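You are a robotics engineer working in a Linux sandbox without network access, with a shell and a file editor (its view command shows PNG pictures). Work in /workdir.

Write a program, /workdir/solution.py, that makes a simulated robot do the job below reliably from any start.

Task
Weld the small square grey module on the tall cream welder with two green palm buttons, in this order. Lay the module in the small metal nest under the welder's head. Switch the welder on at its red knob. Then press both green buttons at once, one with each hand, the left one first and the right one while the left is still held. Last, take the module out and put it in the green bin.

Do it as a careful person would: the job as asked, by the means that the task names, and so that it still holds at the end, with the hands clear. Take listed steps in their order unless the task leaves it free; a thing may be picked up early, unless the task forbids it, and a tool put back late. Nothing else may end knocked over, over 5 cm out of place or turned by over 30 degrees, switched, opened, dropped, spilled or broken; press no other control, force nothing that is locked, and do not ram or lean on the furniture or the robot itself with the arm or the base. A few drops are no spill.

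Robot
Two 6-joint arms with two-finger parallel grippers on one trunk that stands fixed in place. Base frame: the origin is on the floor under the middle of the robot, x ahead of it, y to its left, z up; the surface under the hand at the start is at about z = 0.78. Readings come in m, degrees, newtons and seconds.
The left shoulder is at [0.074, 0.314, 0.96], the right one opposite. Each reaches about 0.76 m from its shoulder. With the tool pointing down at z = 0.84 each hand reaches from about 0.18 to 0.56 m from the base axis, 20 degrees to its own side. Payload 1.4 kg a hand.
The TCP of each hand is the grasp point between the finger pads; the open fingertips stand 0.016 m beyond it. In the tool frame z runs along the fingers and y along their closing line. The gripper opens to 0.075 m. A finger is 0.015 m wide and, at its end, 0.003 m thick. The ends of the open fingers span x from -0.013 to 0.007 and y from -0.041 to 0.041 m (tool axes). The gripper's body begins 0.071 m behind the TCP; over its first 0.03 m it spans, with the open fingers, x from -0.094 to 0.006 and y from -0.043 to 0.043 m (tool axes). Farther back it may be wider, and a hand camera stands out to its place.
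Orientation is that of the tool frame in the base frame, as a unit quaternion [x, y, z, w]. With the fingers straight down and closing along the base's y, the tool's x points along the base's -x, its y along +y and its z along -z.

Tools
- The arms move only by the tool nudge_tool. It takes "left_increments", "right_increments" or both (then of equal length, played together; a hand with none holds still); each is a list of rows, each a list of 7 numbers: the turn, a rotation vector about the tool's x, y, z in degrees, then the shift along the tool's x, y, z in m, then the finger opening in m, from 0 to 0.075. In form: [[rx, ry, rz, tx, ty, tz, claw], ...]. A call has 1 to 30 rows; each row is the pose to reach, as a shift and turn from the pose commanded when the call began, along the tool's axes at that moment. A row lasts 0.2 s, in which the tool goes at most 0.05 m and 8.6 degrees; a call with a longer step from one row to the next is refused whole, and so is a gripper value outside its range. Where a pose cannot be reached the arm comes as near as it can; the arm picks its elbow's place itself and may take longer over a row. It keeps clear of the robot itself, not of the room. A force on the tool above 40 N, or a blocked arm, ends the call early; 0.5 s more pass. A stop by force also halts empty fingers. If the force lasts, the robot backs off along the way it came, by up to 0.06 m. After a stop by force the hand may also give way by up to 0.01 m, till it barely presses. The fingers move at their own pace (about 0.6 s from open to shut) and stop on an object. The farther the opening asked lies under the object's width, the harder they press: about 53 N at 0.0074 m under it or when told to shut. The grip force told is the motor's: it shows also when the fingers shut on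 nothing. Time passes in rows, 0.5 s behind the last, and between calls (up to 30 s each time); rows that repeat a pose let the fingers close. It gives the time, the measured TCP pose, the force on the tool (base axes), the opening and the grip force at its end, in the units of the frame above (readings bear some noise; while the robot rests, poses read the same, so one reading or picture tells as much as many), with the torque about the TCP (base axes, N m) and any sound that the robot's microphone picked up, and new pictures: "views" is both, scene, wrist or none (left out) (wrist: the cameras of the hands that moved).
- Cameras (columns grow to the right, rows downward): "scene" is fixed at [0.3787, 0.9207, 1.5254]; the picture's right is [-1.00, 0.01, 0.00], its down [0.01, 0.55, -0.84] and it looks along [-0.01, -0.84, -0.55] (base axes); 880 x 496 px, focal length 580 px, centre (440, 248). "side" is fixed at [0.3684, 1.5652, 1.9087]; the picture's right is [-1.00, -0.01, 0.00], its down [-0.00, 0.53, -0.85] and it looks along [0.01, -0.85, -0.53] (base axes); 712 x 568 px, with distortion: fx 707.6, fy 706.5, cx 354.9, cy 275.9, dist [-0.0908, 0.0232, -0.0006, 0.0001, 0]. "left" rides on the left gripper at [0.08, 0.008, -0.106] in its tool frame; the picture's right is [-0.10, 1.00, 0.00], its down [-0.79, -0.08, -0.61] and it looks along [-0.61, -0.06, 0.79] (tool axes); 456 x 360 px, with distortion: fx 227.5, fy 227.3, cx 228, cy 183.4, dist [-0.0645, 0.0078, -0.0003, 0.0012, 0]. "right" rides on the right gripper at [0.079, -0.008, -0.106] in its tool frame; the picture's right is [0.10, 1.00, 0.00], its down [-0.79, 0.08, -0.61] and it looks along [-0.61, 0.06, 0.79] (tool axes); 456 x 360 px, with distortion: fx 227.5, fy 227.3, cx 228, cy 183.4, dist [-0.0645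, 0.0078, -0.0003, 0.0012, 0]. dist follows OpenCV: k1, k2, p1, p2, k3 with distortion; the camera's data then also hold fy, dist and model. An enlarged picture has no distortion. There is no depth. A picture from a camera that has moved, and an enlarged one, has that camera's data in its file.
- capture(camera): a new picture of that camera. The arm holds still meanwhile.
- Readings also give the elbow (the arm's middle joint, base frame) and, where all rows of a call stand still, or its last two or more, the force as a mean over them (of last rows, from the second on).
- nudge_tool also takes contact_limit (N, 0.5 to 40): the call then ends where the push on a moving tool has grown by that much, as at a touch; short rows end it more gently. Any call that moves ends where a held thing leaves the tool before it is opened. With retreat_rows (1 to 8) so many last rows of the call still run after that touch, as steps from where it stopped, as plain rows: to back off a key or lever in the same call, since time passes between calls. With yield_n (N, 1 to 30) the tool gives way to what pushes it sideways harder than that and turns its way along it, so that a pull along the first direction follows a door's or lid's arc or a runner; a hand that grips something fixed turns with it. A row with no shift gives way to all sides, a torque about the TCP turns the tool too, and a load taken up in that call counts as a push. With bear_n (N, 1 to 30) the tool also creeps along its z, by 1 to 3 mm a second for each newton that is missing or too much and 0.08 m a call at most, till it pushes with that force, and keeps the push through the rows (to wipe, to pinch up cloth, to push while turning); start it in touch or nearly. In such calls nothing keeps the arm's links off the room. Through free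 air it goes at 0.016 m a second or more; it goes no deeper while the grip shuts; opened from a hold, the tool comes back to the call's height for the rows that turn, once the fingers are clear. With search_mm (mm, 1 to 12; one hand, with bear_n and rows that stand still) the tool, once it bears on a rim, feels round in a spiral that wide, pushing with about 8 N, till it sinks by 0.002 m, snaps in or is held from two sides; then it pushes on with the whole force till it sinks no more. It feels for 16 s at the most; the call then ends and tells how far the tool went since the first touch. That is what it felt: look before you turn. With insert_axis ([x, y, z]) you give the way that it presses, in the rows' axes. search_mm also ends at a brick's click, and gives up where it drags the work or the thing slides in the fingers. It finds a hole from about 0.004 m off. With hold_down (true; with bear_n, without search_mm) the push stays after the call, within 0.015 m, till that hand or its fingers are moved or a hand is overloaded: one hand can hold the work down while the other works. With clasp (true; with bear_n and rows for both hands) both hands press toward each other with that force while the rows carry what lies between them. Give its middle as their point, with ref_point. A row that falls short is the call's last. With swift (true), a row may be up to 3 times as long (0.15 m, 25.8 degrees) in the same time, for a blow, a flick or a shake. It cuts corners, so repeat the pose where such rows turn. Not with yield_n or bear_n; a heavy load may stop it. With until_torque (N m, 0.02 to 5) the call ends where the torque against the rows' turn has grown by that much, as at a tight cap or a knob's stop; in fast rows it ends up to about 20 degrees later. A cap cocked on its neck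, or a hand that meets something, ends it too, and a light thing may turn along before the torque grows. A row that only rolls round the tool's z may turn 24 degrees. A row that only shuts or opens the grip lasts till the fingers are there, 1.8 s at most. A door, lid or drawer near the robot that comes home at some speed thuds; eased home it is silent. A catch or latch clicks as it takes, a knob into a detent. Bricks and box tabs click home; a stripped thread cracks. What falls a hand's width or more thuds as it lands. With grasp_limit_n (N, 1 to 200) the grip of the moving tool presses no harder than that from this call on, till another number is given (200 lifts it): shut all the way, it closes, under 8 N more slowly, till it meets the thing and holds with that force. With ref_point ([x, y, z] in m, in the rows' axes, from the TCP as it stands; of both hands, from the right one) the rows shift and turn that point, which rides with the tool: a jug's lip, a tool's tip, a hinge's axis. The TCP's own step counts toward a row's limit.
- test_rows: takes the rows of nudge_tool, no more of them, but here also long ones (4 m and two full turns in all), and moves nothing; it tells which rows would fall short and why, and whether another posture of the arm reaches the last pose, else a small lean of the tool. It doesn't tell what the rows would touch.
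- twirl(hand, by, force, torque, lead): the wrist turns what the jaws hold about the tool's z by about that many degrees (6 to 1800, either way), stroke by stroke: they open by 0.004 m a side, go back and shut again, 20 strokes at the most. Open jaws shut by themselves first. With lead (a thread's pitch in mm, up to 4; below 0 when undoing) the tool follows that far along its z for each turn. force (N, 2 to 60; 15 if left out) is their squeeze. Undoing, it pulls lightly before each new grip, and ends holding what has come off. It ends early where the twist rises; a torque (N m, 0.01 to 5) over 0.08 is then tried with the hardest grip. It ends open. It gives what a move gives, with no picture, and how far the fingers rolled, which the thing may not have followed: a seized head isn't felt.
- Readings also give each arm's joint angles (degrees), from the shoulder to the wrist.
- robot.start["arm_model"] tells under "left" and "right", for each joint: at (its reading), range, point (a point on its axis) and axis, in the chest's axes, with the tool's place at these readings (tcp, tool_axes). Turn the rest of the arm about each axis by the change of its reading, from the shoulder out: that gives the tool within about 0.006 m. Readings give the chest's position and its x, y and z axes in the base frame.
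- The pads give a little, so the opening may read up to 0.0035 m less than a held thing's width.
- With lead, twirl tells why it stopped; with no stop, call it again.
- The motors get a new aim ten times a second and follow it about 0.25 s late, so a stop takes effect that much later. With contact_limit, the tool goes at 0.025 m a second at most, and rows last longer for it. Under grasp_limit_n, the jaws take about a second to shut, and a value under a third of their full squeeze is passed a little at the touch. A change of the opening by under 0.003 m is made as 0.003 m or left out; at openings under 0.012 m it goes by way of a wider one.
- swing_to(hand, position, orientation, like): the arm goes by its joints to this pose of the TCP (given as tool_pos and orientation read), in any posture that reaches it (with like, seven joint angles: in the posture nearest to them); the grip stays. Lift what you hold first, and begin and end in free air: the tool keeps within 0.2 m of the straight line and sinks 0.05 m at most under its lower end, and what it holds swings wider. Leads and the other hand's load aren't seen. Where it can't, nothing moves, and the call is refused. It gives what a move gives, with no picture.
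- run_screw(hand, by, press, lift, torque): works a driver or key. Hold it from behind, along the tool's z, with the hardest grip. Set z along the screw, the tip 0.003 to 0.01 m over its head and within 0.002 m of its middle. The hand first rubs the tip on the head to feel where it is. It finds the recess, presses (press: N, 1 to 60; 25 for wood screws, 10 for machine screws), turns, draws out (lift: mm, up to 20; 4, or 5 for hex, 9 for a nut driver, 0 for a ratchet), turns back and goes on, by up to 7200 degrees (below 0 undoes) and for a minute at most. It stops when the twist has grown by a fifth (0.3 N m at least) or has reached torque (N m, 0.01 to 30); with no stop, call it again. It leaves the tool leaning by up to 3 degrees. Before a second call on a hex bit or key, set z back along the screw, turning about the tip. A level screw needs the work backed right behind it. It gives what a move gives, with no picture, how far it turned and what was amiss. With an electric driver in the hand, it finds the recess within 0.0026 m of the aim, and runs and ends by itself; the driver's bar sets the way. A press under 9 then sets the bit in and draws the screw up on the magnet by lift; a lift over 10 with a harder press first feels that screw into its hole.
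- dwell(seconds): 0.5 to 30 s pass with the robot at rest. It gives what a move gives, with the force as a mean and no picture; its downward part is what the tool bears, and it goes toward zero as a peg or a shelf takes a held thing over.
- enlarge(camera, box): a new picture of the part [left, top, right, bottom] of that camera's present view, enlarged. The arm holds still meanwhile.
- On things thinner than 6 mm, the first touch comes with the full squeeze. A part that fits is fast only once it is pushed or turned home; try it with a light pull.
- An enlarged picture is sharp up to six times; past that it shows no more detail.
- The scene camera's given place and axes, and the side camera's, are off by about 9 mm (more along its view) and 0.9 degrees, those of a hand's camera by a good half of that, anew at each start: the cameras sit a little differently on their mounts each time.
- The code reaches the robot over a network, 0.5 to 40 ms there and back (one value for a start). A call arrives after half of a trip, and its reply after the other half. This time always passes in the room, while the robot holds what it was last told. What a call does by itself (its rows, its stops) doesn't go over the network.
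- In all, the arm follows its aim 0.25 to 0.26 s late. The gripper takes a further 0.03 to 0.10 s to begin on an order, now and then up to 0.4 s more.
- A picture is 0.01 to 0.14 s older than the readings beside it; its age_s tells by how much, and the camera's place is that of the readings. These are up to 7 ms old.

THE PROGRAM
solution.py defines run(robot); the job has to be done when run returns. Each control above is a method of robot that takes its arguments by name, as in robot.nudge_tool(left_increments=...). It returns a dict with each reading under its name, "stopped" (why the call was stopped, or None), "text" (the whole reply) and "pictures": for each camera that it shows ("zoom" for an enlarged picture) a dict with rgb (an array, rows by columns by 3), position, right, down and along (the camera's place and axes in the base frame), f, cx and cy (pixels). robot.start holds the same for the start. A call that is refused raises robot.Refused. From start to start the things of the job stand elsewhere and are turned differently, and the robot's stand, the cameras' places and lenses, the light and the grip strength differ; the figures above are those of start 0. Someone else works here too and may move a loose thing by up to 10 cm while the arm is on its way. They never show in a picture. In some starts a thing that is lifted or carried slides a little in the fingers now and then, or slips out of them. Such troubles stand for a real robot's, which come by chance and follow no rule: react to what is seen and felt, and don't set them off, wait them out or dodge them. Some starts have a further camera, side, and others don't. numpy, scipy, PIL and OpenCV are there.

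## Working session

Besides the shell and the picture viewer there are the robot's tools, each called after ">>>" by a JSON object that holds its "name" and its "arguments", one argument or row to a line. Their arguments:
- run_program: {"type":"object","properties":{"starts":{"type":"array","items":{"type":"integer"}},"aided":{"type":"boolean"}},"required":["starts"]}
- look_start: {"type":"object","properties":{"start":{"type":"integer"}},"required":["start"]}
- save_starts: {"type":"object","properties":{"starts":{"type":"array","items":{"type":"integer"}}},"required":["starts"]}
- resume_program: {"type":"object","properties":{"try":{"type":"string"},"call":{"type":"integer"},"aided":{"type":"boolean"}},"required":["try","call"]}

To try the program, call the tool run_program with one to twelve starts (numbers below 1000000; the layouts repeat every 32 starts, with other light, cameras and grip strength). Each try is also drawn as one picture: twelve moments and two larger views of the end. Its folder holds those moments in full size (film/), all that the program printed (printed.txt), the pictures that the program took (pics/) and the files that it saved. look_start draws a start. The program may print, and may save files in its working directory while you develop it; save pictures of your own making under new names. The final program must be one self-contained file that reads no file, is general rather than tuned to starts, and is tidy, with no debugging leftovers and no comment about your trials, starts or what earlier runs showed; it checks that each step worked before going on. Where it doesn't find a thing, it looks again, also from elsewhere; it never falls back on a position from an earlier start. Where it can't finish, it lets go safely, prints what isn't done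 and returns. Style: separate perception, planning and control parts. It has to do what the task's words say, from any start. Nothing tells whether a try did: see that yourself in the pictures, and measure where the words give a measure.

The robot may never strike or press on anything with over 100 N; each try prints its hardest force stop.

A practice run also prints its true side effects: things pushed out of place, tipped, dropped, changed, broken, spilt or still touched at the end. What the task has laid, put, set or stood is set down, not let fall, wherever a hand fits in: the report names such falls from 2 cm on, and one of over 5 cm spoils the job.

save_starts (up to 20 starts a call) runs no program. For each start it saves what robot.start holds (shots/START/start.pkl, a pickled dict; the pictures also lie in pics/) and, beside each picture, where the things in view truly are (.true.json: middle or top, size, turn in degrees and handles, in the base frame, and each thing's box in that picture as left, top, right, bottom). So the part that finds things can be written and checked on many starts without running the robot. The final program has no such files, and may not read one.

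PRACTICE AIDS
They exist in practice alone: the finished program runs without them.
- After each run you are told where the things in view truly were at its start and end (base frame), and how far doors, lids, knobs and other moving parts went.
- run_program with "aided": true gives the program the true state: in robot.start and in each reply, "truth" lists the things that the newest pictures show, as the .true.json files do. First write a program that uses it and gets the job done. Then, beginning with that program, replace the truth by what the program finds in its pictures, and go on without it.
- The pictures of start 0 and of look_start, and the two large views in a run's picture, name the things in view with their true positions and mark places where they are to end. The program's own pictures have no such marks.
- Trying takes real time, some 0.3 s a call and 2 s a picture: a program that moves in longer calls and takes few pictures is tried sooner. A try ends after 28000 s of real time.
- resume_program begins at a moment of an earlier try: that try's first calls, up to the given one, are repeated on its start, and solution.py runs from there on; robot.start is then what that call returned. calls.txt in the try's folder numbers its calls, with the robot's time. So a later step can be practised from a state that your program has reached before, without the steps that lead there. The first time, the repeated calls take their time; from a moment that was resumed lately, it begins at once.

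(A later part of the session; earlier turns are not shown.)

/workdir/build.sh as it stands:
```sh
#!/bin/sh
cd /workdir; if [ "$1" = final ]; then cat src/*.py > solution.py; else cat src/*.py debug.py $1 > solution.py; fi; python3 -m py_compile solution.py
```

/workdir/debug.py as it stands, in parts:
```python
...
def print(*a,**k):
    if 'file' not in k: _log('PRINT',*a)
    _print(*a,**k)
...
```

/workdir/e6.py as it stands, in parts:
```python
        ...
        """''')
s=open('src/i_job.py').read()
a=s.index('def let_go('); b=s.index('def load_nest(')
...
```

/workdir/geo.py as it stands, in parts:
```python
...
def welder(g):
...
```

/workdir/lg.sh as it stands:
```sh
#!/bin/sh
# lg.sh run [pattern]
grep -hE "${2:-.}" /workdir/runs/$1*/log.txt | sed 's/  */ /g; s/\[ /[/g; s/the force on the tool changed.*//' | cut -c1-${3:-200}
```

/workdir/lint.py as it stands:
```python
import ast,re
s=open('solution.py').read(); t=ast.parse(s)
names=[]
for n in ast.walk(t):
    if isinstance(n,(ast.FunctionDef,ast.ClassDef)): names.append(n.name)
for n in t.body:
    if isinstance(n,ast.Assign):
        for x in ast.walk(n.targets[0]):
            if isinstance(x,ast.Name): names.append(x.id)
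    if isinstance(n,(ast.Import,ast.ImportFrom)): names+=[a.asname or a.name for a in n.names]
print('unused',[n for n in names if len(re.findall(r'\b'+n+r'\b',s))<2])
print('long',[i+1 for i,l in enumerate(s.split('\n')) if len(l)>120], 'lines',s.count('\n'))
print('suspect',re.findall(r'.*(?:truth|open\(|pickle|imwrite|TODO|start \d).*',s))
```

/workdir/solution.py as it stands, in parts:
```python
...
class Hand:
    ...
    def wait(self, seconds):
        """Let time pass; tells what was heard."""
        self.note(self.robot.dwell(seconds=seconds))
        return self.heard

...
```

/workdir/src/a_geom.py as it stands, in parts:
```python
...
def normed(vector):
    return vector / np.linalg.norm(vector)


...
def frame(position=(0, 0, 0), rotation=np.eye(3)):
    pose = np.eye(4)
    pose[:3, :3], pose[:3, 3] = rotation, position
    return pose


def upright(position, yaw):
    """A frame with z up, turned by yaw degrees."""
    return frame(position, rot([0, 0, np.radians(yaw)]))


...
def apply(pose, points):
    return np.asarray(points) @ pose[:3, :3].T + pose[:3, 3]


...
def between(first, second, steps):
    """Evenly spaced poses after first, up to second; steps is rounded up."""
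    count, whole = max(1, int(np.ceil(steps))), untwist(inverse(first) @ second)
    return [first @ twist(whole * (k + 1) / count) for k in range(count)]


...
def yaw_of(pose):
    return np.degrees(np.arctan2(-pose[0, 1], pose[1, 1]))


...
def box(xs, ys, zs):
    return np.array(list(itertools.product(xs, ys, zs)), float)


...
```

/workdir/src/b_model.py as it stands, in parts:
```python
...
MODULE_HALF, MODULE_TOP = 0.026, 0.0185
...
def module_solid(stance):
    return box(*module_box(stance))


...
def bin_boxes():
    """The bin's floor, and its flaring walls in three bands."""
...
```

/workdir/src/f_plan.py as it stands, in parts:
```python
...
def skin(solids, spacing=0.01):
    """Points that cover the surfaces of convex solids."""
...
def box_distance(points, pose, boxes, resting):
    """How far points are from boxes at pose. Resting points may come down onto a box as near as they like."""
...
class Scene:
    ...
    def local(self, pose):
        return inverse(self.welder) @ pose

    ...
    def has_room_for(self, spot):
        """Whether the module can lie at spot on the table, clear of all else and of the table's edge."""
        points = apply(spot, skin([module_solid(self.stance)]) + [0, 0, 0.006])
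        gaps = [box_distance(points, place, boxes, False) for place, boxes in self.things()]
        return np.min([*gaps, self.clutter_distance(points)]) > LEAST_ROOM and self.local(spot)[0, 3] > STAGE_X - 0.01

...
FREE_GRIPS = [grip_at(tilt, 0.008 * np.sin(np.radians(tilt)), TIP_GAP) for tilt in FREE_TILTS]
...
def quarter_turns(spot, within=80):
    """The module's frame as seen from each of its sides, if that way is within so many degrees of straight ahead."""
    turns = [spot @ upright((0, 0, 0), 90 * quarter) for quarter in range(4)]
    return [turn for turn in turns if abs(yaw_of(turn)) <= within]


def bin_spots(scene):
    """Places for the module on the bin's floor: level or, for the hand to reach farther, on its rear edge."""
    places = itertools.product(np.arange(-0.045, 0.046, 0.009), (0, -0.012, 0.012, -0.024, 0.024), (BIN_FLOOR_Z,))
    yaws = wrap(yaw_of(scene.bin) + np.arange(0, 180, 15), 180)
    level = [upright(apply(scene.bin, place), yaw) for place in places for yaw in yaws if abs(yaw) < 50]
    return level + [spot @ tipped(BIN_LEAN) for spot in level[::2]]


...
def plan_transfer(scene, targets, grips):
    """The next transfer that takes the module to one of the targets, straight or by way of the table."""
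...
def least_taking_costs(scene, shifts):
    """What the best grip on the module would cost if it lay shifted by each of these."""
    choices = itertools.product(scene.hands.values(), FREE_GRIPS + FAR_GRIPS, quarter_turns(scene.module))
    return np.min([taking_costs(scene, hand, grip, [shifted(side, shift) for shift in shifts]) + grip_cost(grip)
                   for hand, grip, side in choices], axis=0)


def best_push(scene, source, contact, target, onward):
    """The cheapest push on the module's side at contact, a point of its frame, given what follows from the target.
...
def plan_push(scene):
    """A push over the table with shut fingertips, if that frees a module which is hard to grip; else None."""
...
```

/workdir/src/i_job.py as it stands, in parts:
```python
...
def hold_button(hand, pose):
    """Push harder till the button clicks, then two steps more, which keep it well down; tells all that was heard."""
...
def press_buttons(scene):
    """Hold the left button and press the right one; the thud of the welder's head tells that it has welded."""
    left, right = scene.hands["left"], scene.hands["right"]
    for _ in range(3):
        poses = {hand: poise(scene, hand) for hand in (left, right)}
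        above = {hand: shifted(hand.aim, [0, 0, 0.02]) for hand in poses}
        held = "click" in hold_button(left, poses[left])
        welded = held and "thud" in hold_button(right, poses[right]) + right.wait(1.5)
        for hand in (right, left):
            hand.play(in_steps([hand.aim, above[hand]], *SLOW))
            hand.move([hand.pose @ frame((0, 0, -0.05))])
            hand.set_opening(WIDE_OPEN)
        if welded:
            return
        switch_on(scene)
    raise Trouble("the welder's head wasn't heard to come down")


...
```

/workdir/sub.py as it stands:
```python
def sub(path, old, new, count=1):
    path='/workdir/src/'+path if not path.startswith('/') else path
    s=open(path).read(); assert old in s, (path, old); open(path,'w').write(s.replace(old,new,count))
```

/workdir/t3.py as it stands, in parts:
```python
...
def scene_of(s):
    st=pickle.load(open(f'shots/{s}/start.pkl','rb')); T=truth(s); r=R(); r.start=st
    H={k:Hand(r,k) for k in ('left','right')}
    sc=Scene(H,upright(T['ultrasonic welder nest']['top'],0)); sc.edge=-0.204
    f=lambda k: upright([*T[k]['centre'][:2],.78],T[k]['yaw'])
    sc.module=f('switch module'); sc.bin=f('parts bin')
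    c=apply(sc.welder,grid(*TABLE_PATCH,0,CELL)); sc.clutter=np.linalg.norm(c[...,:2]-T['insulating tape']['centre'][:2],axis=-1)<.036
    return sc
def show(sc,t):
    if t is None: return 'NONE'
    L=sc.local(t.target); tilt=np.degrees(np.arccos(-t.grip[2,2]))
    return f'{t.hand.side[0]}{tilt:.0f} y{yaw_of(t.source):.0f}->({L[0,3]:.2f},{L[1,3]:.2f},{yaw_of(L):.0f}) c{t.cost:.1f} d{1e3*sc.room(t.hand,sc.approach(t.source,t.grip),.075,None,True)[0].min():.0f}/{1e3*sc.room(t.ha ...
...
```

```bash
cd /workdir; for d in $(ls runs | tail -2); do echo $d; ./lg.sh $d 'push |TEXT heard' 190 | tail -16; done
```

```text
057_start216
[109 149] TEXT heard: click
[135 194] TEXT heard: click
[136 194] push left [1.7 0.3 -3. ] [1.0, -0.4, 2.7] {'left palm button': 0.0035, 'right palm button': -0.0, 'tool': -0.0, 'ram': -0.0}
[138 196] push left [1.2 0. -4.2] [-4.3, 2.0, 3.6] {'left palm button': 0.004, 'right palm button': -0.0, 'tool': -0.0, 'ram': -0.0}
[140 198] push left [0.4 -0.5 -4.9] [-9.2, 2.9, 4.5] {'left palm button': 0.004, 'right palm button': -0.0, 'tool': -0.0, 'ram': -0.0}
[143 201] TEXT heard: thud
[144 201] push right [-0.9 -0.1 -3.2] [-8.9, -3.5, 1.4] {'left palm button': 0.004, 'right palm button': 0.0022, 'tool': 0.0068, 'ram': 0.06}
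[145 202] TEXT heard: click
[146 202] push right [-1.3 0.2 -5.2] [0.6, 0.9, 4.9] {'left palm button': 0.004, 'right palm button': 0.004, 'tool': -0.0, 'ram': -0.0}
[148 204] push right [-1. -0.7 -6.4] [-2.8, -0.7, 6.2] {'left palm button': 0.004, 'right palm button': 0.004, 'tool': -0.0, 'ram': -0.0}
[150 206] push right [-1.1 -0.9 -6.9] [2.5, 0.8, 9.4] {'left palm button': 0.004, 'right palm button': 0.004, 'tool': -0.0, 'ram': -0.0}
057_start221
[102 130] TEXT heard: click
[127 171] push left [0.5 -0.7 -1.7] [1.0, -0.2, 2.8] {'left palm button': 0.0022, 'right palm button': -0.0, 'tool': -0.0, 'ram': -0.0}
[128 172] TEXT heard: click
[129 172] push left [0.4 -0.2 -4.1] [-3.8, 0.5, 4.8] {'left palm button': 0.004, 'right palm button': -0.0, 'tool': -0.0, 'ram': -0.0}
[131 174] push left [-0. -0.3 -4.4] [-2.7, 1.1, 6.1] {'left palm button': 0.004, 'right palm button': -0.0, 'tool': -0.0, 'ram': -0.0}
[133 176] push left [-0.3 1.3 -5. ] [-9.6, 1.9, 8.5] {'left palm button': 0.004, 'right palm button': -0.0, 'tool': -0.0, 'ram': -0.0}
[136 180] TEXT heard: thud
[137 180] push right [-0.5 -1.2 -2. ] [0.9, 0.8, 3.3] {'left palm button': 0.004, 'right palm button': 0.0015, 'tool': 0.0068, 'ram': 0.06}
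[138 182] TEXT heard: click
[139 182] push right [-1.1 -1.2 -4.7] [-7.7, -3.3, 4.6] {'left palm button': 0.004, 'right palm button': 0.0032, 'tool': -0.0, 'ram': -0.0}
[141 184] push right [-1.1 -0.6 -6.1] [-5.8, -1.8, 6.3] {'left palm button': 0.004, 'right palm button': 0.004, 'tool': -0.0, 'ram': -0.0}
[143 186] push right [-1.4 -0.8 -7.3] [-2.3, -0.6, 8.7] {'left palm button': 0.004, 'right palm button': 0.004, 'tool': -0.0, 'ram': -0.0}
```

```bash
cd /workdir; python3 - <<'E'
from sub import sub
sub('i_job.py','''    """Hold the left button and press the right one; the thud of the welder's head tells that it has welded."""''',
'''    """Hold the left button and press the right one; each clicks, and the welder's head thuds as it welds."""''')
sub('i_job.py','''        welded = held and "thud" in hold_button(right, poses[right]) + right.wait(1.5)
''','''        heard = hold_button(right, poses[right]) + right.wait(1.5) if held else ""
''')
sub('i_job.py','''        if welded:
            return
''','''        if "click" in heard and "thud" in heard:
            return
''')
sub('i_job.py','''"the welder's head wasn't heard to come down"''','''"the buttons and the welder's head weren't all heard"''')
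E
./lg.sh 057_start221 'PLAN|PRINT|feel|fit_face' 170 | sed -n '/press both/,$p' | cut -c1-170; ./build.sh final; python3 lint.py; sed -n '/^def hold_button/,/^# ---/p' solution.py; cp solution.py old/final_058.py; cp -r src old/src_058
```

```text
[150 199] PRINT Done: press both green buttons.
[159 215] f32 fit_face_up sup 0.91 n 450 at [-1.7 -2. 1.5] 0.9 tilt 0.8 err [-0.7 -0. 1.5] -0.1 true [-1. -2. 0.] 1.0 tilt 0
[159 215] PLAN left tilt 67 yaw 1 -> [-133. -80. -45.] -0 cost 3.3 edge -0.22199999999999998 room 11.299999999999999 24.0
[167 231] feel left short 0.2 miss [-0.5 1.1 0.3] rot [0.1 0.3 0.1] TRUE [-1. -2. 0.] yaw 1 tilt 0
[176 244] feel left short 7.5 miss [1.5 -1.6 7.4] rot [0.1 -0.8 -0.6] TRUE [-131. -81. -45.] yaw 1 tilt 1
[184 254] f36 fit_face_up sup 0.95 n 501 at [-131.1 -79.3 -42.4] 0.0 tilt 0.5 err [-0.1 1.7 2.6] -1.0 true [-131. -81. -45.] 1.0 tilt 0
[184 254] PLAN right tilt 36 yaw 0 -> [-35.3 -308.3 -41. ] 15 cost 1.0 edge -0.22199999999999998 room 34.6 19.7
[189 273] f38 fit_face_up sup 0.25 n 559 at [-139.4 -83.8 -45. ] 0.4 tilt 0.8 err [-16.4 62.2 0. ] -2.6 true [-123. -146. -45.] 3.0 tilt 0
[193 276] f40 fit_face_up sup 0.22 n 522 at [-134.8 -76.9 -45.7] -0.0 tilt 1.4 err [-11.8 69.1 -0.7] -3.0 true [-123. -146. -45.] 3.0 tilt 0
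[197 279] f42 fit_face_up sup 0.35 n 487 at [-129.9 -93. -47.5] 3.4 tilt 2.7 err [-6.9 53. -2.5] 0.4 true [-123. -146. -45.] 3.0 tilt 0
[197 279] PRINT Trying again: the module isn't where it was.
[204 290] f45 fit_face_up sup 0.93 n 84 at [-123.4 -148.1 -42.3] 1.8 tilt 0.7 err [-0.4 -2.1 2.7] -1.2 true [-123. -146. -45.] 3.0 tilt 0
[204 290] f46 fit_face_up sup 0.61 n 41 at [-67.6 -143.1 -45.7] 1.4 tilt 0.1 err [55.4 2.9 -0.7] -1.6 true [-123. -146. -45.] 3.0 tilt 0
[204 290] f47 fit_face_up sup 0.42 n 45 at [-225.2 -506.9 -45.5] -2.5 tilt 0.1 err [-102.2 -360.9 -0.5] -5.5 true [-123. -146. -45.] 3.0 tilt 0
[204 290] f48 fit_face_up sup 0.00 n 0 at [130. -24. -15.] 0.0 tilt 0.0 err [253. 122. 30.] -3.0 true [-123. -146. -45.] 3.0 tilt 0
[209 301] f50 fit_face_up sup 0.94 n 493 at [-121.9 -145.9 -43.9] 3.0 tilt 1.0 err [1.1 0.1 1.1] -0.0 true [-123. -146. -45.] 3.0 tilt 0
[209 301] PLAN right tilt 40 yaw 3 -> [-35.8 -317.1 -41. ] 15 cost 0.9 edge -0.22199999999999998 room 28.5 20.0
[213 313] f52 fit_face_up sup 0.96 n 543 at [-123.5 -145.5 -43.2] 2.6 tilt 0.8 err [-0.5 0.5 1.8] -0.4 true [-123. -146. -45.] 3.0 tilt 0
[217 318] feel right short 1.4 miss [0.9 0.8 1.4] rot [-0.2 -0. -0.1] TRUE [-123. -146. -45.] yaw 3 tilt 0
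[228 336] feel right short 6.4 miss [2.2 -0.1 6.3] rot [0.2 -0.5 -0.2] TRUE [-36. -313. -41.] yaw 15 tilt 1
[236 345] f56 fit_face_up sup 0.93 n 432 at [-36.5 -314.9 -40.8] 14.9 tilt 0.9 err [-0.5 -1.9 0.2] -0.1 true [-36. -313. -41.] 15.0 tilt 0
[236 345] PRINT Done: put the module in the green bin.
unused []
long [] lines 2136
suspect []
def hold_button(hand, pose):
    """Push harder till the button clicks, then two steps more, which keep it well down; tells all that was heard."""
    hand.feel(pose)
    heard, since_click = hand.heard, 0
    for newtons in PUSHES:
        since_click += "click" in heard
        stopped = hand.push_down(pose, newtons)
        heard += hand.heard
        if since_click == 2 or stopped or hand.pose[2, 3] < pose[2, 3] - 0.016:
            break
    return heard


def press_buttons(scene):
    """Hold the left button and press the right one; each clicks, and the welder's head thuds as it welds."""
    left, right = scene.hands["left"], scene.hands["right"]
    for _ in range(3):
        poses = {hand: poise(scene, hand) for hand in (left, right)}
        above = {hand: shifted(hand.aim, [0, 0, 0.02]) for hand in poses}
        held = "click" in hold_button(left, poses[left])
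        heard = hold_button(right, poses[right]) + right.wait(1.5) if held else ""
        for hand in (right, left):
            hand.play(in_steps([hand.aim, above[hand]], *SLOW))
            hand.move([hand.pose @ frame((0, 0, -0.05))])
            hand.set_opening(WIDE_OPEN)
        if "click" in heard and "thud" in heard:
            return
        switch_on(scene)
    raise Trouble("the buttons and the welder's head weren't all heard")


# ---------------------------------------------------------------- the job
```

>>> {"name": "run_program", "arguments": {
  "starts": [228,232,233,236,238,240,241,242,244,247,249,253]
}}

```text
start 228: the program ran to its end; ended at 529 s after 320 calls; force stops 0; side effects: body was dropped, not set down; switch module was let fall 9 cm into its place; picture: runs/058_start228/film.png
truly, at the start (base frame, m): switch module middle [0.661, 0.187, 0.79], turned 49.0 degrees; ultrasonic welder nest top [0.69, 0.0, 0.825], turned -90.0 degrees; ultrasonic welder power switch middle [0.639, 0.0, 1.07], turned to -0.0 degrees (shut 0.0, open 90.0); ultrasonic welder left palm button middle [0.64, 0.115, 0.822], slid to -0.0 (shut 0.0, open 0.004); ultrasonic welder right palm button middle [0.64, -0.115, 0.822], slid to -0.0 (shut 0.0, open 0.004); parts bin middle [0.581, -0.275, 0.81], turned -105.0 degrees; insulating tape middle [0.655, 0.36, 0.789], turned 0.0 degrees; ultrasonic welder tool middle [0.69, 0.0, 0.91], slid to -0.0 (shut 0.0, open 0.012); ultrasonic welder ram middle [0.69, 0.0, 1.008], slid to -0.0 (shut 0.0, open 0.06)
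truly, at the end (base frame, m): switch module middle [0.554, -0.137, 0.79], turned 96.0 degrees; ultrasonic welder nest top [0.69, 0.0, 0.825], turned -90.0 degrees; ultrasonic welder power switch middle [0.639, 0.0, 1.07], turned to 90.0 degrees (shut 0.0, open 90.0); ultrasonic welder left palm button middle [0.64, 0.115, 0.822], slid to -0.0 (shut 0.0, open 0.004); ultrasonic welder right palm button middle [0.64, -0.115, 0.822], slid to -0.0 (shut 0.0, open 0.004); parts bin middle [0.581, -0.275, 0.81], turned -105.0 degrees; insulating tape middle [0.655, 0.36, 0.789], turned 0.0 degrees
truly, parts that move: ultrasonic welder power switch turns from 0 (shut) to 90 (open) degrees: -0 at the start, -0 to 90 on the way, 90 at the end; ultrasonic welder left palm button slides from 0 (shut) to 4 (open) mm: -0 at the start, -0 to 4 on the way, -0 at the end; ultrasonic welder right palm button slides from 0 (shut) to 4 (open) mm: -0 at the start, -0 to 4 on the way, -0 at the end; ultrasonic welder tool slides from 0 (shut) to 12 (open) mm: -0 at the start, -0 to -0 on the way, -0 at the end; ultrasonic welder ram slides from 0 (shut) to 60 (open) mm: -0 at the start, -0 to 10 on the way, -0 at the end
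Done: lay the module in the nest.
Done: switch the welder on.
Done: press both green buttons.
Trying again: the module slipped out of the fingers.
Trying again: the module slipped out of the fingers.
Beginning the step again: the module couldn't be brought there.
Beginning the step again: the module couldn't be brought there.
Stopped: the module couldn't be brought there. Not done: put the module in the green bin.

start 232: the program ran to its end; ended at 306 s after 200 calls; force stops 0; side effects: none; picture: runs/058_start232/film.png
truly, at the start (base frame, m): switch module middle [0.607, 0.337, 0.79], turned -166.0 degrees; ultrasonic welder nest top [0.64, 0.1, 0.825], turned -90.0 degrees; ultrasonic welder power switch middle [0.589, 0.1, 1.07], turned to -0.0 degrees (shut 0.0, open 90.0); ultrasonic welder left palm button middle [0.59, 0.215, 0.822], slid to -0.0 (shut 0.0, open 0.004); ultrasonic welder right palm button middle [0.59, -0.015, 0.822], slid to -0.0 (shut 0.0, open 0.004); parts bin middle [0.75, -0.2, 0.81], turned 0.0 degrees; cross screwdriver middle [0.6, -0.63, 0.795], turned 15.0 degrees; insulating tape middle [0.71, 0.46, 0.789], turned 0.0 degrees
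truly, at the end (base frame, m): switch module middle [0.737, -0.206, 0.794], turned -177.0 degrees; ultrasonic welder nest top [0.64, 0.1, 0.825], turned -90.0 degrees; ultrasonic welder power switch middle [0.589, 0.1, 1.07], turned to 90.0 degrees (shut 0.0, open 90.0); ultrasonic welder left palm button middle [0.59, 0.215, 0.822], slid to -0.0 (shut 0.0, open 0.004); ultrasonic welder right palm button middle [0.59, -0.015, 0.822], slid to -0.0 (shut 0.0, open 0.004); parts bin middle [0.75, -0.2, 0.81], turned 0.0 degrees; cross screwdriver middle [0.6, -0.63, 0.795], turned 15.0 degrees
truly, parts that move: ultrasonic welder power switch turns from 0 (shut) to 90 (open) degrees: -0 at the start, -0 to 90 on the way, 90 at the end; ultrasonic welder left palm button slides from 0 (shut) to 4 (open) mm: -0 at the start, -0 to 4 on the way, -0 at the end; ultrasonic welder right palm button slides from 0 (shut) to 4 (open) mm: -0 at the start, -0 to 4 on the way, -0 at the end; ultrasonic welder tool slides from 0 (shut) to 12 (open) mm: -0 at the start, -0 to -0 on the way, -0 at the end; ultrasonic welder ram slides from 0 (shut) to 60 (open) mm: -0 at the start, -0 to -0 on the way, -0 at the end; screw station power switch turns from 0 (shut) to 90 (open) degrees: -0 at the start, -0 to -0 on the way, -0 at the end
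Done: lay the module in the nest.
Done: switch the welder on.
Done: press both green buttons.
Done: put the module in the green bin.

start 233: the program ran to its end; ended at 339 s after 212 calls; force stops 0; side effects: none; picture: runs/058_start233/film.png
truly, at the start (base frame, m): switch module middle [0.671, 0.304, 0.79], turned 36.0 degrees; ultrasonic welder nest top [0.69, 0.05, 0.825], turned -90.0 degrees; ultrasonic welder power switch middle [0.639, 0.05, 1.07], turned to -0.0 degrees (shut 0.0, open 90.0); ultrasonic welder left palm button middle [0.64, 0.165, 0.822], slid to -0.0 (shut 0.0, open 0.004); ultrasonic welder right palm button middle [0.64, -0.065, 0.822], slid to -0.0 (shut 0.0, open 0.004); parts bin middle [0.689, -0.236, 0.81], turned 119.0 degrees; insulating tape middle [0.66, 0.41, 0.789], turned 0.0 degrees; ultrasonic welder tool middle [0.69, 0.05, 0.91], slid to -0.0 (shut 0.0, open 0.012); ultrasonic welder ram middle [0.69, 0.05, 1.008], slid to -0.0 (shut 0.0, open 0.06)
truly, at the end (base frame, m): switch module middle [0.695, -0.214, 0.794], turned 29.0 degrees; ultrasonic welder nest top [0.69, 0.05, 0.825], turned -90.0 degrees; ultrasonic welder power switch middle [0.639, 0.05, 1.07], turned to 90.0 degrees (shut 0.0, open 90.0); ultrasonic welder left palm button middle [0.64, 0.165, 0.822], slid to -0.0 (shut 0.0, open 0.004); ultrasonic welder right palm button middle [0.64, -0.065, 0.822], slid to -0.0 (shut 0.0, open 0.004); parts bin middle [0.689, -0.236, 0.81], turned 119.0 degrees; insulating tape middle [0.66, 0.41, 0.789], turned 0.0 degrees
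truly, parts that move: ultrasonic welder power switch turns from 0 (shut) to 90 (open) degrees: -0 at the start, -0 to 90 on the way, 90 at the end; ultrasonic welder left palm button slides from 0 (shut) to 4 (open) mm: -0 at the start, -0 to 4 on the way, -0 at the end; ultrasonic welder right palm button slides from 0 (shut) to 4 (open) mm: -0 at the start, -0 to 4 on the way, -0 at the end; ultrasonic welder tool slides from 0 (shut) to 12 (open) mm: -0 at the start, -0 to -0 on the way, -0 at the end; ultrasonic welder ram slides from 0 (shut) to 60 (open) mm: -0 at the start, -0 to -0 on the way, -0 at the end
Done: lay the module in the nest.
Done: switch the welder on.
Done: press both green buttons.
Done: put the module in the green bin.

start 236: the program ran to its end; ended at 339 s after 212 calls; force stops 0; side effects: none; picture: runs/058_start236/film.png
truly, at the start (base frame, m): switch module middle [0.67, 0.217, 0.79], turned -4.0 degrees; ultrasonic welder nest top [0.69, 0.0, 0.825], turned -90.0 degrees; ultrasonic welder power switch middle [0.639, 0.0, 1.07], turned to -0.0 degrees (shut 0.0, open 90.0); ultrasonic welder left palm button middle [0.64, 0.115, 0.822], slid to -0.0 (shut 0.0, open 0.004); ultrasonic welder right palm button middle [0.64, -0.115, 0.822], slid to -0.0 (shut 0.0, open 0.004); parts bin middle [0.683, -0.312, 0.81], turned 161.0 degrees; insulating tape middle [0.713, 0.36, 0.789], turned 0.0 degrees; ultrasonic welder tool middle [0.69, 0.0, 0.91], slid to -0.0 (shut 0.0, open 0.012); ultrasonic welder ram middle [0.69, 0.0, 1.008], slid to -0.0 (shut 0.0, open 0.06)
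truly, at the end (base frame, m): switch module middle [0.652, -0.303, 0.794], turned -19.0 degrees; ultrasonic welder nest top [0.69, 0.0, 0.825], turned -90.0 degrees; ultrasonic welder power switch middle [0.639, 0.0, 1.07], turned to 89.6 degrees (shut 0.0, open 90.0); ultrasonic welder left palm button middle [0.64, 0.115, 0.822], slid to -0.0 (shut 0.0, open 0.004); ultrasonic welder right palm button middle [0.64, -0.115, 0.822], slid to -0.0 (shut 0.0, open 0.004); parts bin middle [0.683, -0.312, 0.81], turned 161.0 degrees
truly, parts that move: ultrasonic welder power switch turns from 0 (shut) to 90 (open) degrees: -0 at the start, -0 to 90 on the way, 89.6 at the end; ultrasonic welder left palm button slides from 0 (shut) to 4 (open) mm: -0 at the start, -0 to 4 on the way, -0 at the end; ultrasonic welder right palm button slides from 0 (shut) to 4 (open) mm: -0 at the start, -0 to 4 on the way, -0 at the end; ultrasonic welder tool slides from 0 (shut) to 12 (open) mm: -0 at the start, -0 to 6.8 on the way, -0 at the end; ultrasonic welder ram slides from 0 (shut) to 60 (open) mm: -0 at the start, -0 to 60 on the way, -0 at the end
Done: lay the module in the nest.
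Done: switch the welder on.
Done: press both green buttons.
Done: put the module in the green bin.

start 238: the program ran to its end; ended at 311 s after 201 calls; force stops 0; side effects: none; picture: runs/058_start238/film.png
truly, at the start (base frame, m): switch module middle [0.588, 0.388, 0.79], turned 94.0 degrees; ultrasonic welder nest top [0.64, 0.1, 0.825], turned -90.0 degrees; ultrasonic welder power switch middle [0.589, 0.1, 1.07], turned to -0.0 degrees (shut 0.0, open 90.0); ultrasonic welder left palm button middle [0.59, 0.215, 0.822], slid to -0.0 (shut 0.0, open 0.004); ultrasonic welder right palm button middle [0.59, -0.015, 0.822], slid to -0.0 (shut 0.0, open 0.004); parts bin middle [0.755, -0.2, 0.81], turned 0.0 degrees; cross screwdriver middle [0.6, -0.63, 0.795], turned 15.0 degrees; screw station power switch middle [0.597, -0.685, 0.825], turned to -0.0 degrees (shut 0.0, open 90.0); insulating tape middle [0.715, 0.46, 0.789], turned 0.0 degrees
truly, at the end (base frame, m): switch module middle [0.736, -0.202, 0.794], turned 89.0 degrees; ultrasonic welder nest top [0.64, 0.1, 0.825], turned -90.0 degrees; ultrasonic welder power switch middle [0.589, 0.1, 1.07], turned to 90.0 degrees (shut 0.0, open 90.0); ultrasonic welder left palm button middle [0.59, 0.215, 0.822], slid to -0.0 (shut 0.0, open 0.004); ultrasonic welder right palm button middle [0.59, -0.015, 0.822], slid to -0.0 (shut 0.0, open 0.004); parts bin middle [0.755, -0.2, 0.81], turned 0.0 degrees; cross screwdriver middle [0.6, -0.63, 0.795], turned 15.0 degrees
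truly, parts that move: ultrasonic welder power switch turns from 0 (shut) to 90 (open) degrees: -0 at the start, -0 to 90 on the way, 90 at the end; ultrasonic welder left palm button slides from 0 (shut) to 4 (open) mm: -0 at the start, -0 to 4 on the way, -0 at the end; ultrasonic welder right palm button slides from 0 (shut) to 4 (open) mm: -0 at the start, -0 to 4 on the way, -0 at the end; screw station power switch turns from 0 (shut) to 90 (open) degrees: -0 at the start, -0 to -0 on the way, -0 at the end; ultrasonic welder tool slides from 0 (shut) to 12 (open) mm: -0 at the start, -0 to -0 on the way, -0 at the end; ultrasonic welder ram slides from 0 (shut) to 60 (open) mm: -0 at the start, -0 to -0 on the way, -0 at the end
Done: lay the module in the nest.
Done: switch the welder on.
Done: press both green buttons.
Done: put the module in the green bin.

start 240: the program ran to its end; ended at 318 s after 207 calls; force stops 0; side effects: none; picture: runs/058_start240/film.png
truly, at the start (base frame, m): switch module middle [0.564, 0.29, 0.79], turned 49.0 degrees; ultrasonic welder nest top [0.64, -0.05, 0.825], turned -90.0 degrees; ultrasonic welder power switch middle [0.589, -0.05, 1.07], turned to -0.0 degrees (shut 0.0, open 90.0); ultrasonic welder left palm button middle [0.59, 0.065, 0.822], slid to -0.0 (shut 0.0, open 0.004); ultrasonic welder right palm button middle [0.59, -0.165, 0.822], slid to -0.0 (shut 0.0, open 0.004); parts bin middle [0.66, -0.33, 0.81], turned -80.0 degrees; insulating tape middle [0.671, 0.31, 0.789], turned 0.0 degrees; ultrasonic welder tool middle [0.64, -0.05, 0.91], slid to -0.0 (shut 0.0, open 0.012); ultrasonic welder ram middle [0.64, -0.05, 1.008], slid to -0.0 (shut 0.0, open 0.06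)
truly, at the end (base frame, m): switch module middle [0.67, -0.316, 0.794], turned 9.0 degrees; ultrasonic welder nest top [0.64, -0.05, 0.825], turned -90.0 degrees; ultrasonic welder power switch middle [0.589, -0.05, 1.07], turned to 90.0 degrees (shut 0.0, open 90.0); ultrasonic welder left palm button middle [0.59, 0.065, 0.822], slid to -0.0 (shut 0.0, open 0.004); ultrasonic welder right palm button middle [0.59, -0.165, 0.822], slid to -0.0 (shut 0.0, open 0.004); parts bin middle [0.66, -0.33, 0.81], turned -80.0 degrees; insulating tape middle [0.671, 0.31, 0.789], turned 0.0 degrees
truly, parts that move: ultrasonic welder power switch turns from 0 (shut) to 90 (open) degrees: -0 at the start, -0 to 90 on the way, 90 at the end; ultrasonic welder left palm button slides from 0 (shut) to 4 (open) mm: -0 at the start, -0 to 4 on the way, -0 at the end; ultrasonic welder right palm button slides from 0 (shut) to 4 (open) mm: -0 at the start, -0 to 4 on the way, -0 at the end; ultrasonic welder tool slides from 0 (shut) to 12 (open) mm: -0 at the start, -0 to 6.8 on the way, -0 at the end; ultrasonic welder ram slides from 0 (shut) to 60 (open) mm: -0 at the start, -0 to 60 on the way, -0 at the end
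Done: lay the module in the nest.
Done: switch the welder on.
Done: press both green buttons.
Done: put the module in the green bin.

start 241: the program ran to its end; ended at 282 s after 176 calls; force stops 0; side effects: none; picture: runs/058_start241/film.png
truly, at the start (base frame, m): switch module middle [0.495, -0.012, 0.79], turned 84.0 degrees; ultrasonic welder nest top [0.64, 0.0, 0.825], turned -90.0 degrees; ultrasonic welder power switch middle [0.589, 0.0, 1.07], turned to -0.0 degrees (shut 0.0, open 90.0); ultrasonic welder left palm button middle [0.59, 0.115, 0.822], slid to -0.0 (shut 0.0, open 0.004); ultrasonic welder right palm button middle [0.59, -0.115, 0.822], slid to -0.0 (shut 0.0, open 0.004); parts bin middle [0.608, -0.512, 0.81], turned 16.0 degrees; insulating tape middle [0.54, 0.232, 0.789], turned 0.0 degrees; ultrasonic welder tool middle [0.64, 0.0, 0.91], slid to -0.0 (shut 0.0, open 0.012); ultrasonic welder ram middle [0.64, 0.0, 1.008], slid to -0.0 (shut 0.0, open 0.06)
truly, at the end (base frame, m): switch module middle [0.6, -0.527, 0.794], turned 46.0 degrees; ultrasonic welder nest top [0.64, 0.0, 0.825], turned -90.0 degrees; ultrasonic welder power switch middle [0.589, 0.0, 1.07], turned to 90.0 degrees (shut 0.0, open 90.0); ultrasonic welder left palm button middle [0.59, 0.115, 0.822], slid to -0.0 (shut 0.0, open 0.004); ultrasonic welder right palm button middle [0.59, -0.115, 0.822], slid to -0.0 (shut 0.0, open 0.004); parts bin middle [0.608, -0.512, 0.81], turned 16.0 degrees; insulating tape middle [0.54, 0.232, 0.789], turned 0.0 degrees
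truly, parts that move: ultrasonic welder power switch turns from 0 (shut) to 90 (open) degrees: -0 at the start, -0 to 90 on the way, 90 at the end; ultrasonic welder left palm button slides from 0 (shut) to 4 (open) mm: -0 at the start, -0 to 4 on the way, -0 at the end; ultrasonic welder right palm button slides from 0 (shut) to 4 (open) mm: -0 at the start, -0 to 4 on the way, -0 at the end; ultrasonic welder tool slides from 0 (shut) to 12 (open) mm: -0 at the start, -0 to 6.8 on the way, -0 at the end; ultrasonic welder ram slides from 0 (shut) to 60 (open) mm: -0 at the start, -0 to 60 on the way, -0 at the end; screw station power switch turns from 0 (shut) to 90 (open) degrees: -0 at the start, -0 to -0 on the way, -0 at the end
Done: lay the module in the nest.
Done: switch the welder on.
Done: press both green buttons.
Done: put the module in the green bin.

start 242: the program ran to its end; ended at 368 s after 229 calls; force stops 0; side effects: none; picture: runs/058_start242/film.png
truly, at the start (base frame, m): switch module middle [0.687, 0.386, 0.79], turned 0.0 degrees; ultrasonic welder nest top [0.69, 0.05, 0.825], turned -90.0 degrees; ultrasonic welder power switch middle [0.639, 0.05, 1.07], turned to -0.0 degrees (shut 0.0, open 90.0); ultrasonic welder left palm button middle [0.64, 0.165, 0.822], slid to -0.0 (shut 0.0, open 0.004); ultrasonic welder right palm button middle [0.64, -0.065, 0.822], slid to -0.0 (shut 0.0, open 0.004); parts bin middle [0.685, -0.224, 0.81], turned -151.0 degrees; ultrasonic welder tool middle [0.69, 0.05, 0.91], slid to -0.0 (shut 0.0, open 0.012); ultrasonic welder ram middle [0.69, 0.05, 1.008], slid to -0.0 (shut 0.0, open 0.06); insulating tape middle [0.775, 0.41, 0.789], turned 0.0 degrees
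truly, at the end (base frame, m): switch module middle [0.648, -0.254, 0.794], turned 30.0 degrees; ultrasonic welder nest top [0.69, 0.05, 0.825], turned -90.0 degrees; ultrasonic welder power switch middle [0.639, 0.05, 1.07], turned to 90.0 degrees (shut 0.0, open 90.0); ultrasonic welder left palm button middle [0.64, 0.165, 0.822], slid to -0.0 (shut 0.0, open 0.004); ultrasonic welder right palm button middle [0.64, -0.065, 0.822], slid to -0.0 (shut 0.0, open 0.004); parts bin middle [0.685, -0.224, 0.81], turned -150.0 degrees
truly, parts that move: ultrasonic welder power switch turns from 0 (shut) to 90 (open) degrees: -0 at the start, -0 to 90 on the way, 90 at the end; ultrasonic welder left palm button slides from 0 (shut) to 4 (open) mm: -0 at the start, -0 to 4 on the way, -0 at the end; ultrasonic welder right palm button slides from 0 (shut) to 4 (open) mm: -0 at the start, -0 to 4 on the way, -0 at the end; ultrasonic welder tool slides from 0 (shut) to 12 (open) mm: -0 at the start, -0 to 6.8 on the way, -0 at the end; ultrasonic welder ram slides from 0 (shut) to 60 (open) mm: -0 at the start, -0 to 60 on the way, -0 at the end
Done: lay the module in the nest.
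Done: switch the welder on.
Done: press both green buttons.
Done: put the module in the green bin.

start 244: the program ran to its end; ended at 322 s after 198 calls; force stops 0; side effects: none; picture: runs/058_start244/film.png
truly, at the start (base frame, m): switch module middle [0.626, 0.349, 0.79], turned 25.0 degrees; ultrasonic welder nest top [0.69, 0.1, 0.825], turned -90.0 degrees; ultrasonic welder power switch middle [0.639, 0.1, 1.07], turned to -0.0 degrees (shut 0.0, open 90.0); ultrasonic welder left palm button middle [0.64, 0.215, 0.822], slid to -0.0 (shut 0.0, open 0.004); ultrasonic welder right palm button middle [0.64, -0.015, 0.822], slid to -0.0 (shut 0.0, open 0.004); parts bin middle [0.68, -0.22, 0.81], turned 155.0 degrees; ultrasonic welder tool middle [0.69, 0.1, 0.91], slid to -0.0 (shut 0.0, open 0.012); ultrasonic welder ram middle [0.69, 0.1, 1.008], slid to -0.0 (shut 0.0, open 0.06); insulating tape middle [0.771, 0.46, 0.789], turned 0.0 degrees; cross screwdriver middle [0.65, -0.63, 0.795], turned 15.0 degrees
truly, at the end (base frame, m): switch module middle [0.667, -0.206, 0.794], turned -10.0 degrees; ultrasonic welder nest top [0.69, 0.1, 0.825], turned -90.0 degrees; ultrasonic welder power switch middle [0.639, 0.1, 1.07], turned to 90.0 degrees (shut 0.0, open 90.0); ultrasonic welder left palm button middle [0.64, 0.215, 0.822], slid to -0.0 (shut 0.0, open 0.004); ultrasonic welder right palm button middle [0.64, -0.015, 0.822], slid to -0.0 (shut 0.0, open 0.004); parts bin middle [0.68, -0.22, 0.81], turned 155.0 degrees
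truly, parts that move: ultrasonic welder power switch turns from 0 (shut) to 90 (open) degrees: -0 at the start, -0 to 90 on the way, 90 at the end; ultrasonic welder left palm button slides from 0 (shut) to 4 (open) mm: -0 at the start, -0 to 4 on the way, -0 at the end; ultrasonic welder right palm button slides from 0 (shut) to 4 (open) mm: -0 at the start, -0 to 4 on the way, -0 at the end; ultrasonic welder tool slides from 0 (shut) to 12 (open) mm: -0 at the start, -0 to 6.8 on the way, -0 at the end; ultrasonic welder ram slides from 0 (shut) to 60 (open) mm: -0 at the start, -0 to 60 on the way, -0 at the end
Done: lay the module in the nest.
Done: switch the welder on.
Done: press both green buttons.
Done: put the module in the green bin.

start 247: the program ran to its end; ended at 293 s after 176 calls; force stops 0; side effects: none; picture: runs/058_start247/film.png
truly, at the start (base frame, m): switch module middle [0.486, 0.348, 0.79], turned 179.0 degrees; ultrasonic welder nest top [0.64, 0.25, 0.825], turned -90.0 degrees; ultrasonic welder power switch middle [0.589, 0.25, 1.07], turned to -0.0 degrees (shut 0.0, open 90.0); ultrasonic welder left palm button middle [0.59, 0.365, 0.822], slid to -0.0 (shut 0.0, open 0.004); ultrasonic welder right palm button middle [0.59, 0.135, 0.822], slid to -0.0 (shut 0.0, open 0.004); parts bin middle [0.556, -0.278, 0.81], turned 28.0 degrees; insulating tape middle [0.54, 0.439, 0.789], turned 0.0 degrees; ultrasonic welder tool middle [0.64, 0.25, 0.91], slid to -0.0 (shut 0.0, open 0.012); ultrasonic welder ram middle [0.64, 0.25, 1.008], slid to -0.0 (shut 0.0, open 0.06); cross screwdriver middle [0.6, -0.48, 0.795], turned 15.0 degrees; screw station power switch middle [0.597, -0.535, 0.825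], turned to -0.0 degrees (shut 0.0, open 90.0)
truly, at the end (base frame, m): switch module middle [0.576, -0.267, 0.794], turned 148.0 degrees; ultrasonic welder nest top [0.64, 0.25, 0.825], turned -90.0 degrees; ultrasonic welder power switch middle [0.589, 0.25, 1.07], turned to 90.0 degrees (shut 0.0, open 90.0); ultrasonic welder left palm button middle [0.59, 0.365, 0.822], slid to -0.0 (shut 0.0, open 0.004); ultrasonic welder right palm button middle [0.59, 0.135, 0.822], slid to -0.0 (shut 0.0, open 0.004); parts bin middle [0.556, -0.278, 0.81], turned 28.0 degrees; insulating tape middle [0.54, 0.439, 0.789], turned 0.0 degrees; ultrasonic welder ram middle [0.64, 0.25, 1.008], slid to -0.0 (shut 0.0, open 0.06); cross screwdriver middle [0.6, -0.48, 0.795], turned 15.0 degrees; screw station power switch middle [0.597, -0.535, 0.825], turned to -0.0 degrees (shut 0.0, open 90.0); ultrasonic welder tool middle [0.64, 0.25, 0.91], slid to -0.0 (shut 0.0, open 0.012)
truly, parts that move: ultrasonic welder power switch turns from 0 (shut) to 90 (open) degrees: -0 at the start, -0 to 90 on the way, 90 at the end; ultrasonic welder left palm button slides from 0 (shut) to 4 (open) mm: -0 at the start, -0 to 4 on the way, -0 at the end; ultrasonic welder right palm button slides from 0 (shut) to 4 (open) mm: -0 at the start, -0 to 4 on the way, -0 at the end; ultrasonic welder tool slides from 0 (shut) to 12 (open) mm: -0 at the start, -0 to -0 on the way, -0 at the end; ultrasonic welder ram slides from 0 (shut) to 60 (open) mm: -0 at the start, -0 to 17.3 on the way, -0 at the end; screw station power switch turns from 0 (shut) to 90 (open) degrees: -0 at the start, -0 to -0 on the way, -0 at the end
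Done: lay the module in the nest.
Done: switch the welder on.
Done: press both green buttons.
Done: put the module in the green bin.

start 249: the program ran to its end; ended at 320 s after 205 calls; force stops 0; side effects: none; picture: runs/058_start249/film.png
truly, at the start (base frame, m): switch module middle [0.519, 0.292, 0.79], turned 123.0 degrees; ultrasonic welder nest top [0.64, 0.0, 0.825], turned -90.0 degrees; ultrasonic welder power switch middle [0.589, 0.0, 1.07], turned to -0.0 degrees (shut 0.0, open 90.0); ultrasonic welder left palm button middle [0.59, 0.115, 0.822], slid to -0.0 (shut 0.0, open 0.004); ultrasonic welder right palm button middle [0.59, -0.115, 0.822], slid to -0.0 (shut 0.0, open 0.004); parts bin middle [0.597, -0.281, 0.81], turned -146.0 degrees; insulating tape middle [0.605, 0.36, 0.789], turned 0.0 degrees; ultrasonic welder tool middle [0.64, 0.0, 0.91], slid to -0.0 (shut 0.0, open 0.012); ultrasonic welder ram middle [0.64, 0.0, 1.008], slid to -0.0 (shut 0.0, open 0.06)
truly, at the end (base frame, m): switch module middle [0.592, -0.3, 0.794], turned 50.0 degrees; ultrasonic welder nest top [0.64, 0.0, 0.825], turned -90.0 degrees; ultrasonic welder power switch middle [0.589, 0.0, 1.07], turned to 90.0 degrees (shut 0.0, open 90.0); ultrasonic welder left palm button middle [0.59, 0.115, 0.822], slid to -0.0 (shut 0.0, open 0.004); ultrasonic welder right palm button middle [0.59, -0.115, 0.822], slid to -0.0 (shut 0.0, open 0.004); parts bin middle [0.597, -0.281, 0.81], turned -146.0 degrees; insulating tape middle [0.605, 0.36, 0.789], turned 0.0 degrees
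truly, parts that move: ultrasonic welder power switch turns from 0 (shut) to 90 (open) degrees: -0 at the start, -0 to 90 on the way, 90 at the end; ultrasonic welder left palm button slides from 0 (shut) to 4 (open) mm: -0 at the start, -0 to 4 on the way, -0 at the end; ultrasonic welder right palm button slides from 0 (shut) to 4 (open) mm: -0 at the start, -0 to 4 on the way, -0 at the end; ultrasonic welder tool slides from 0 (shut) to 12 (open) mm: -0 at the start, -0 to 6.8 on the way, -0 at the end; ultrasonic welder ram slides from 0 (shut) to 60 (open) mm: -0 at the start, -0 to 60 on the way, -0 at the end
Trying again: the module isn't where it was.
Done: lay the module in the nest.
Done: switch the welder on.
Done: press both green buttons.
Done: put the module in the green bin.

start 253: the program ran to its end; ended at 315 s after 199 calls; force stops 0; side effects: none; picture: runs/058_start253/film.png
truly, at the start (base frame, m): switch module middle [0.638, 0.244, 0.79], turned -31.0 degrees; ultrasonic welder nest top [0.69, 0.05, 0.825], turned -90.0 degrees; ultrasonic welder power switch middle [0.639, 0.05, 1.07], turned to -0.0 degrees (shut 0.0, open 90.0); ultrasonic welder left palm button middle [0.64, 0.165, 0.822], slid to -0.0 (shut 0.0, open 0.004); ultrasonic welder right palm button middle [0.64, -0.065, 0.822], slid to -0.0 (shut 0.0, open 0.004); parts bin middle [0.655, -0.267, 0.81], turned -75.0 degrees; insulating tape middle [0.72, 0.41, 0.789], turned 0.0 degrees; ultrasonic welder tool middle [0.69, 0.05, 0.91], slid to -0.0 (shut 0.0, open 0.012); ultrasonic welder ram middle [0.69, 0.05, 1.008], slid to -0.0 (shut 0.0, open 0.06)
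truly, at the end (base frame, m): switch module middle [0.653, -0.253, 0.794], turned 16.0 degrees; ultrasonic welder nest top [0.69, 0.05, 0.825], turned -90.0 degrees; ultrasonic welder power switch middle [0.639, 0.05, 1.07], turned to 90.0 degrees (shut 0.0, open 90.0); ultrasonic welder left palm button middle [0.64, 0.165, 0.822], slid to -0.0 (shut 0.0, open 0.004); ultrasonic welder right palm button middle [0.64, -0.065, 0.822], slid to -0.0 (shut 0.0, open 0.004); parts bin middle [0.655, -0.267, 0.81], turned -75.0 degrees
truly, parts that move: ultrasonic welder power switch turns from 0 (shut) to 90 (open) degrees: -0 at the start, -0 to 90 on the way, 90 at the end; ultrasonic welder left palm button slides from 0 (shut) to 4 (open) mm: -0 at the start, -0 to 4 on the way, -0 at the end; ultrasonic welder right palm button slides from 0 (shut) to 4 (open) mm: -0 at the start, -0 to 4 on the way, -0 at the end; ultrasonic welder tool slides from 0 (shut) to 12 (open) mm: -0 at the start, -0 to -0 on the way, -0 at the end; ultrasonic welder ram slides from 0 (shut) to 60 (open) mm: -0 at the start, -0 to -0 on the way, -0 at the end
Done: lay the module in the nest.
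Done: switch the welder on.
Done: press both green buttons.
Done: put the module in the green bin.
```

View /workdir/runs/058_start228/film.png

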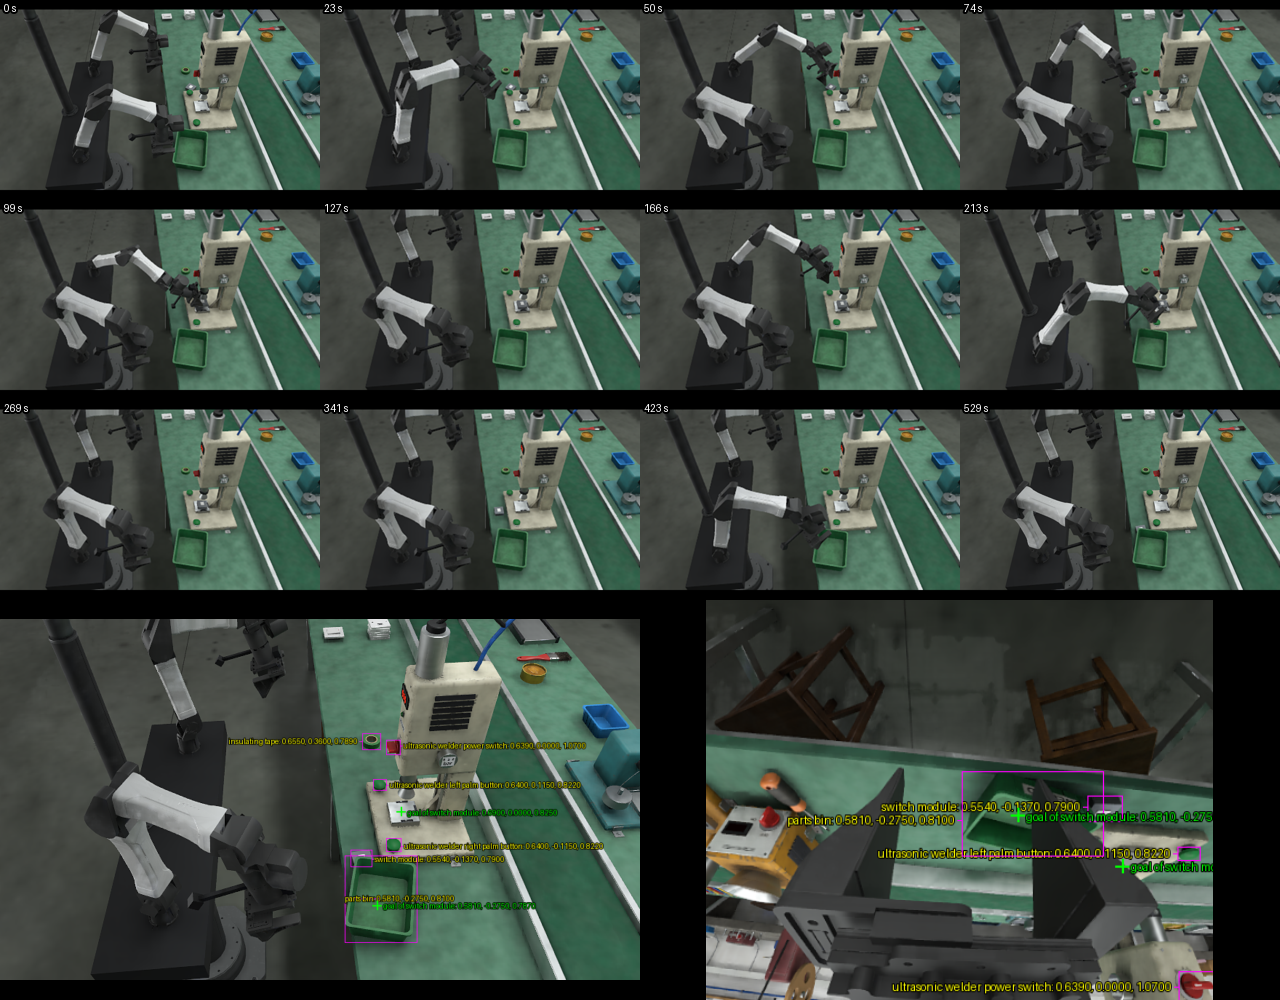

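```bash
cd /workdir; cat > t71.py <<'E'
from t3 import *
sc=scene_of(4); print(sc.welder[:3,3], sc.local(sc.bin)[:3,3], yaw_of(sc.bin))
sc.module=upright((0.554,-0.137,0.78),96)
print('gap to bin',1e3*box_distance(apply(sc.module,skin([module_solid(0)]))[None],sc.bin,bin_boxes(),False).min())
print(least_taking_costs(sc,[np.zeros(3)]), show(sc,plan_transfer(sc,bin_spots(sc),FREE_GRIPS)), plan_push(sc))
contacts = box((0, -0.014, 0.014), (-MODULE_HALF, MODULE_HALF), (0,))
for source, contact, length in itertools.product(quarter_turns(sc.module), contacts, (0.03, 0.055)):
    tg=source @ frame(-length * normed(contact))
    ok=[bool(sc.has_room_for(spot)) for spot in between(source, tg, 3)]
    on=least_taking_costs(sc,[tg[:3,3]-source[:3,3]])[0]
    p=best_push(sc,source,contact,tg,0)
    print(round(yaw_of(source)),contact*1e3,length,ok,round(on,2),round(p.cost,2))
E
OMP_NUM_THREADS=1 python3 t71.py; ls runs/058_start228/pics | grep png | tail -12 | tr '\n' ' '
```

```text
[0.69  0.    0.825] [-0.109 -0.275 -0.045] -105.00000000000001
gap to bin 0.0
[inf] NONE None
6 [  0. -26.   0.] 0.03 [False, True, True] inf inf
6 [  0. -26.   0.] 0.055 [True, True, True] 1.09 inf
6 [ 0. 26.  0.] 0.03 [False, False, False] 1.25 0.35
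6 [ 0. 26.  0.] 0.055 [False, False, False] inf inf
6 [-14. -26.   0.] 0.03 [False, True, True] inf inf
6 [-14. -26.   0.] 0.055 [True, True, True] 1.34 inf
6 [-14.  26.   0.] 0.03 [False, False, False] 0.38 0.31
6 [-14.  26.   0.] 0.055 [False, False, False] 0.73 1.04
6 [ 14. -26.   0.] 0.03 [False, False, False] inf inf
6 [ 14. -26.   0.] 0.055 [False, False, False] 0.7 inf
6 [14. 26.  0.] 0.03 [False, False, False] inf 0.32
6 [14. 26.  0.] 0.055 [False, False, False] inf inf
330_right.png 332_right.png 333_zoom.png 337_right.png 340_right.png 343_right.png 344_zoom.png 347_right.png 348_zoom.png 351_right.png 355_right.png 356_zoom.png 
```

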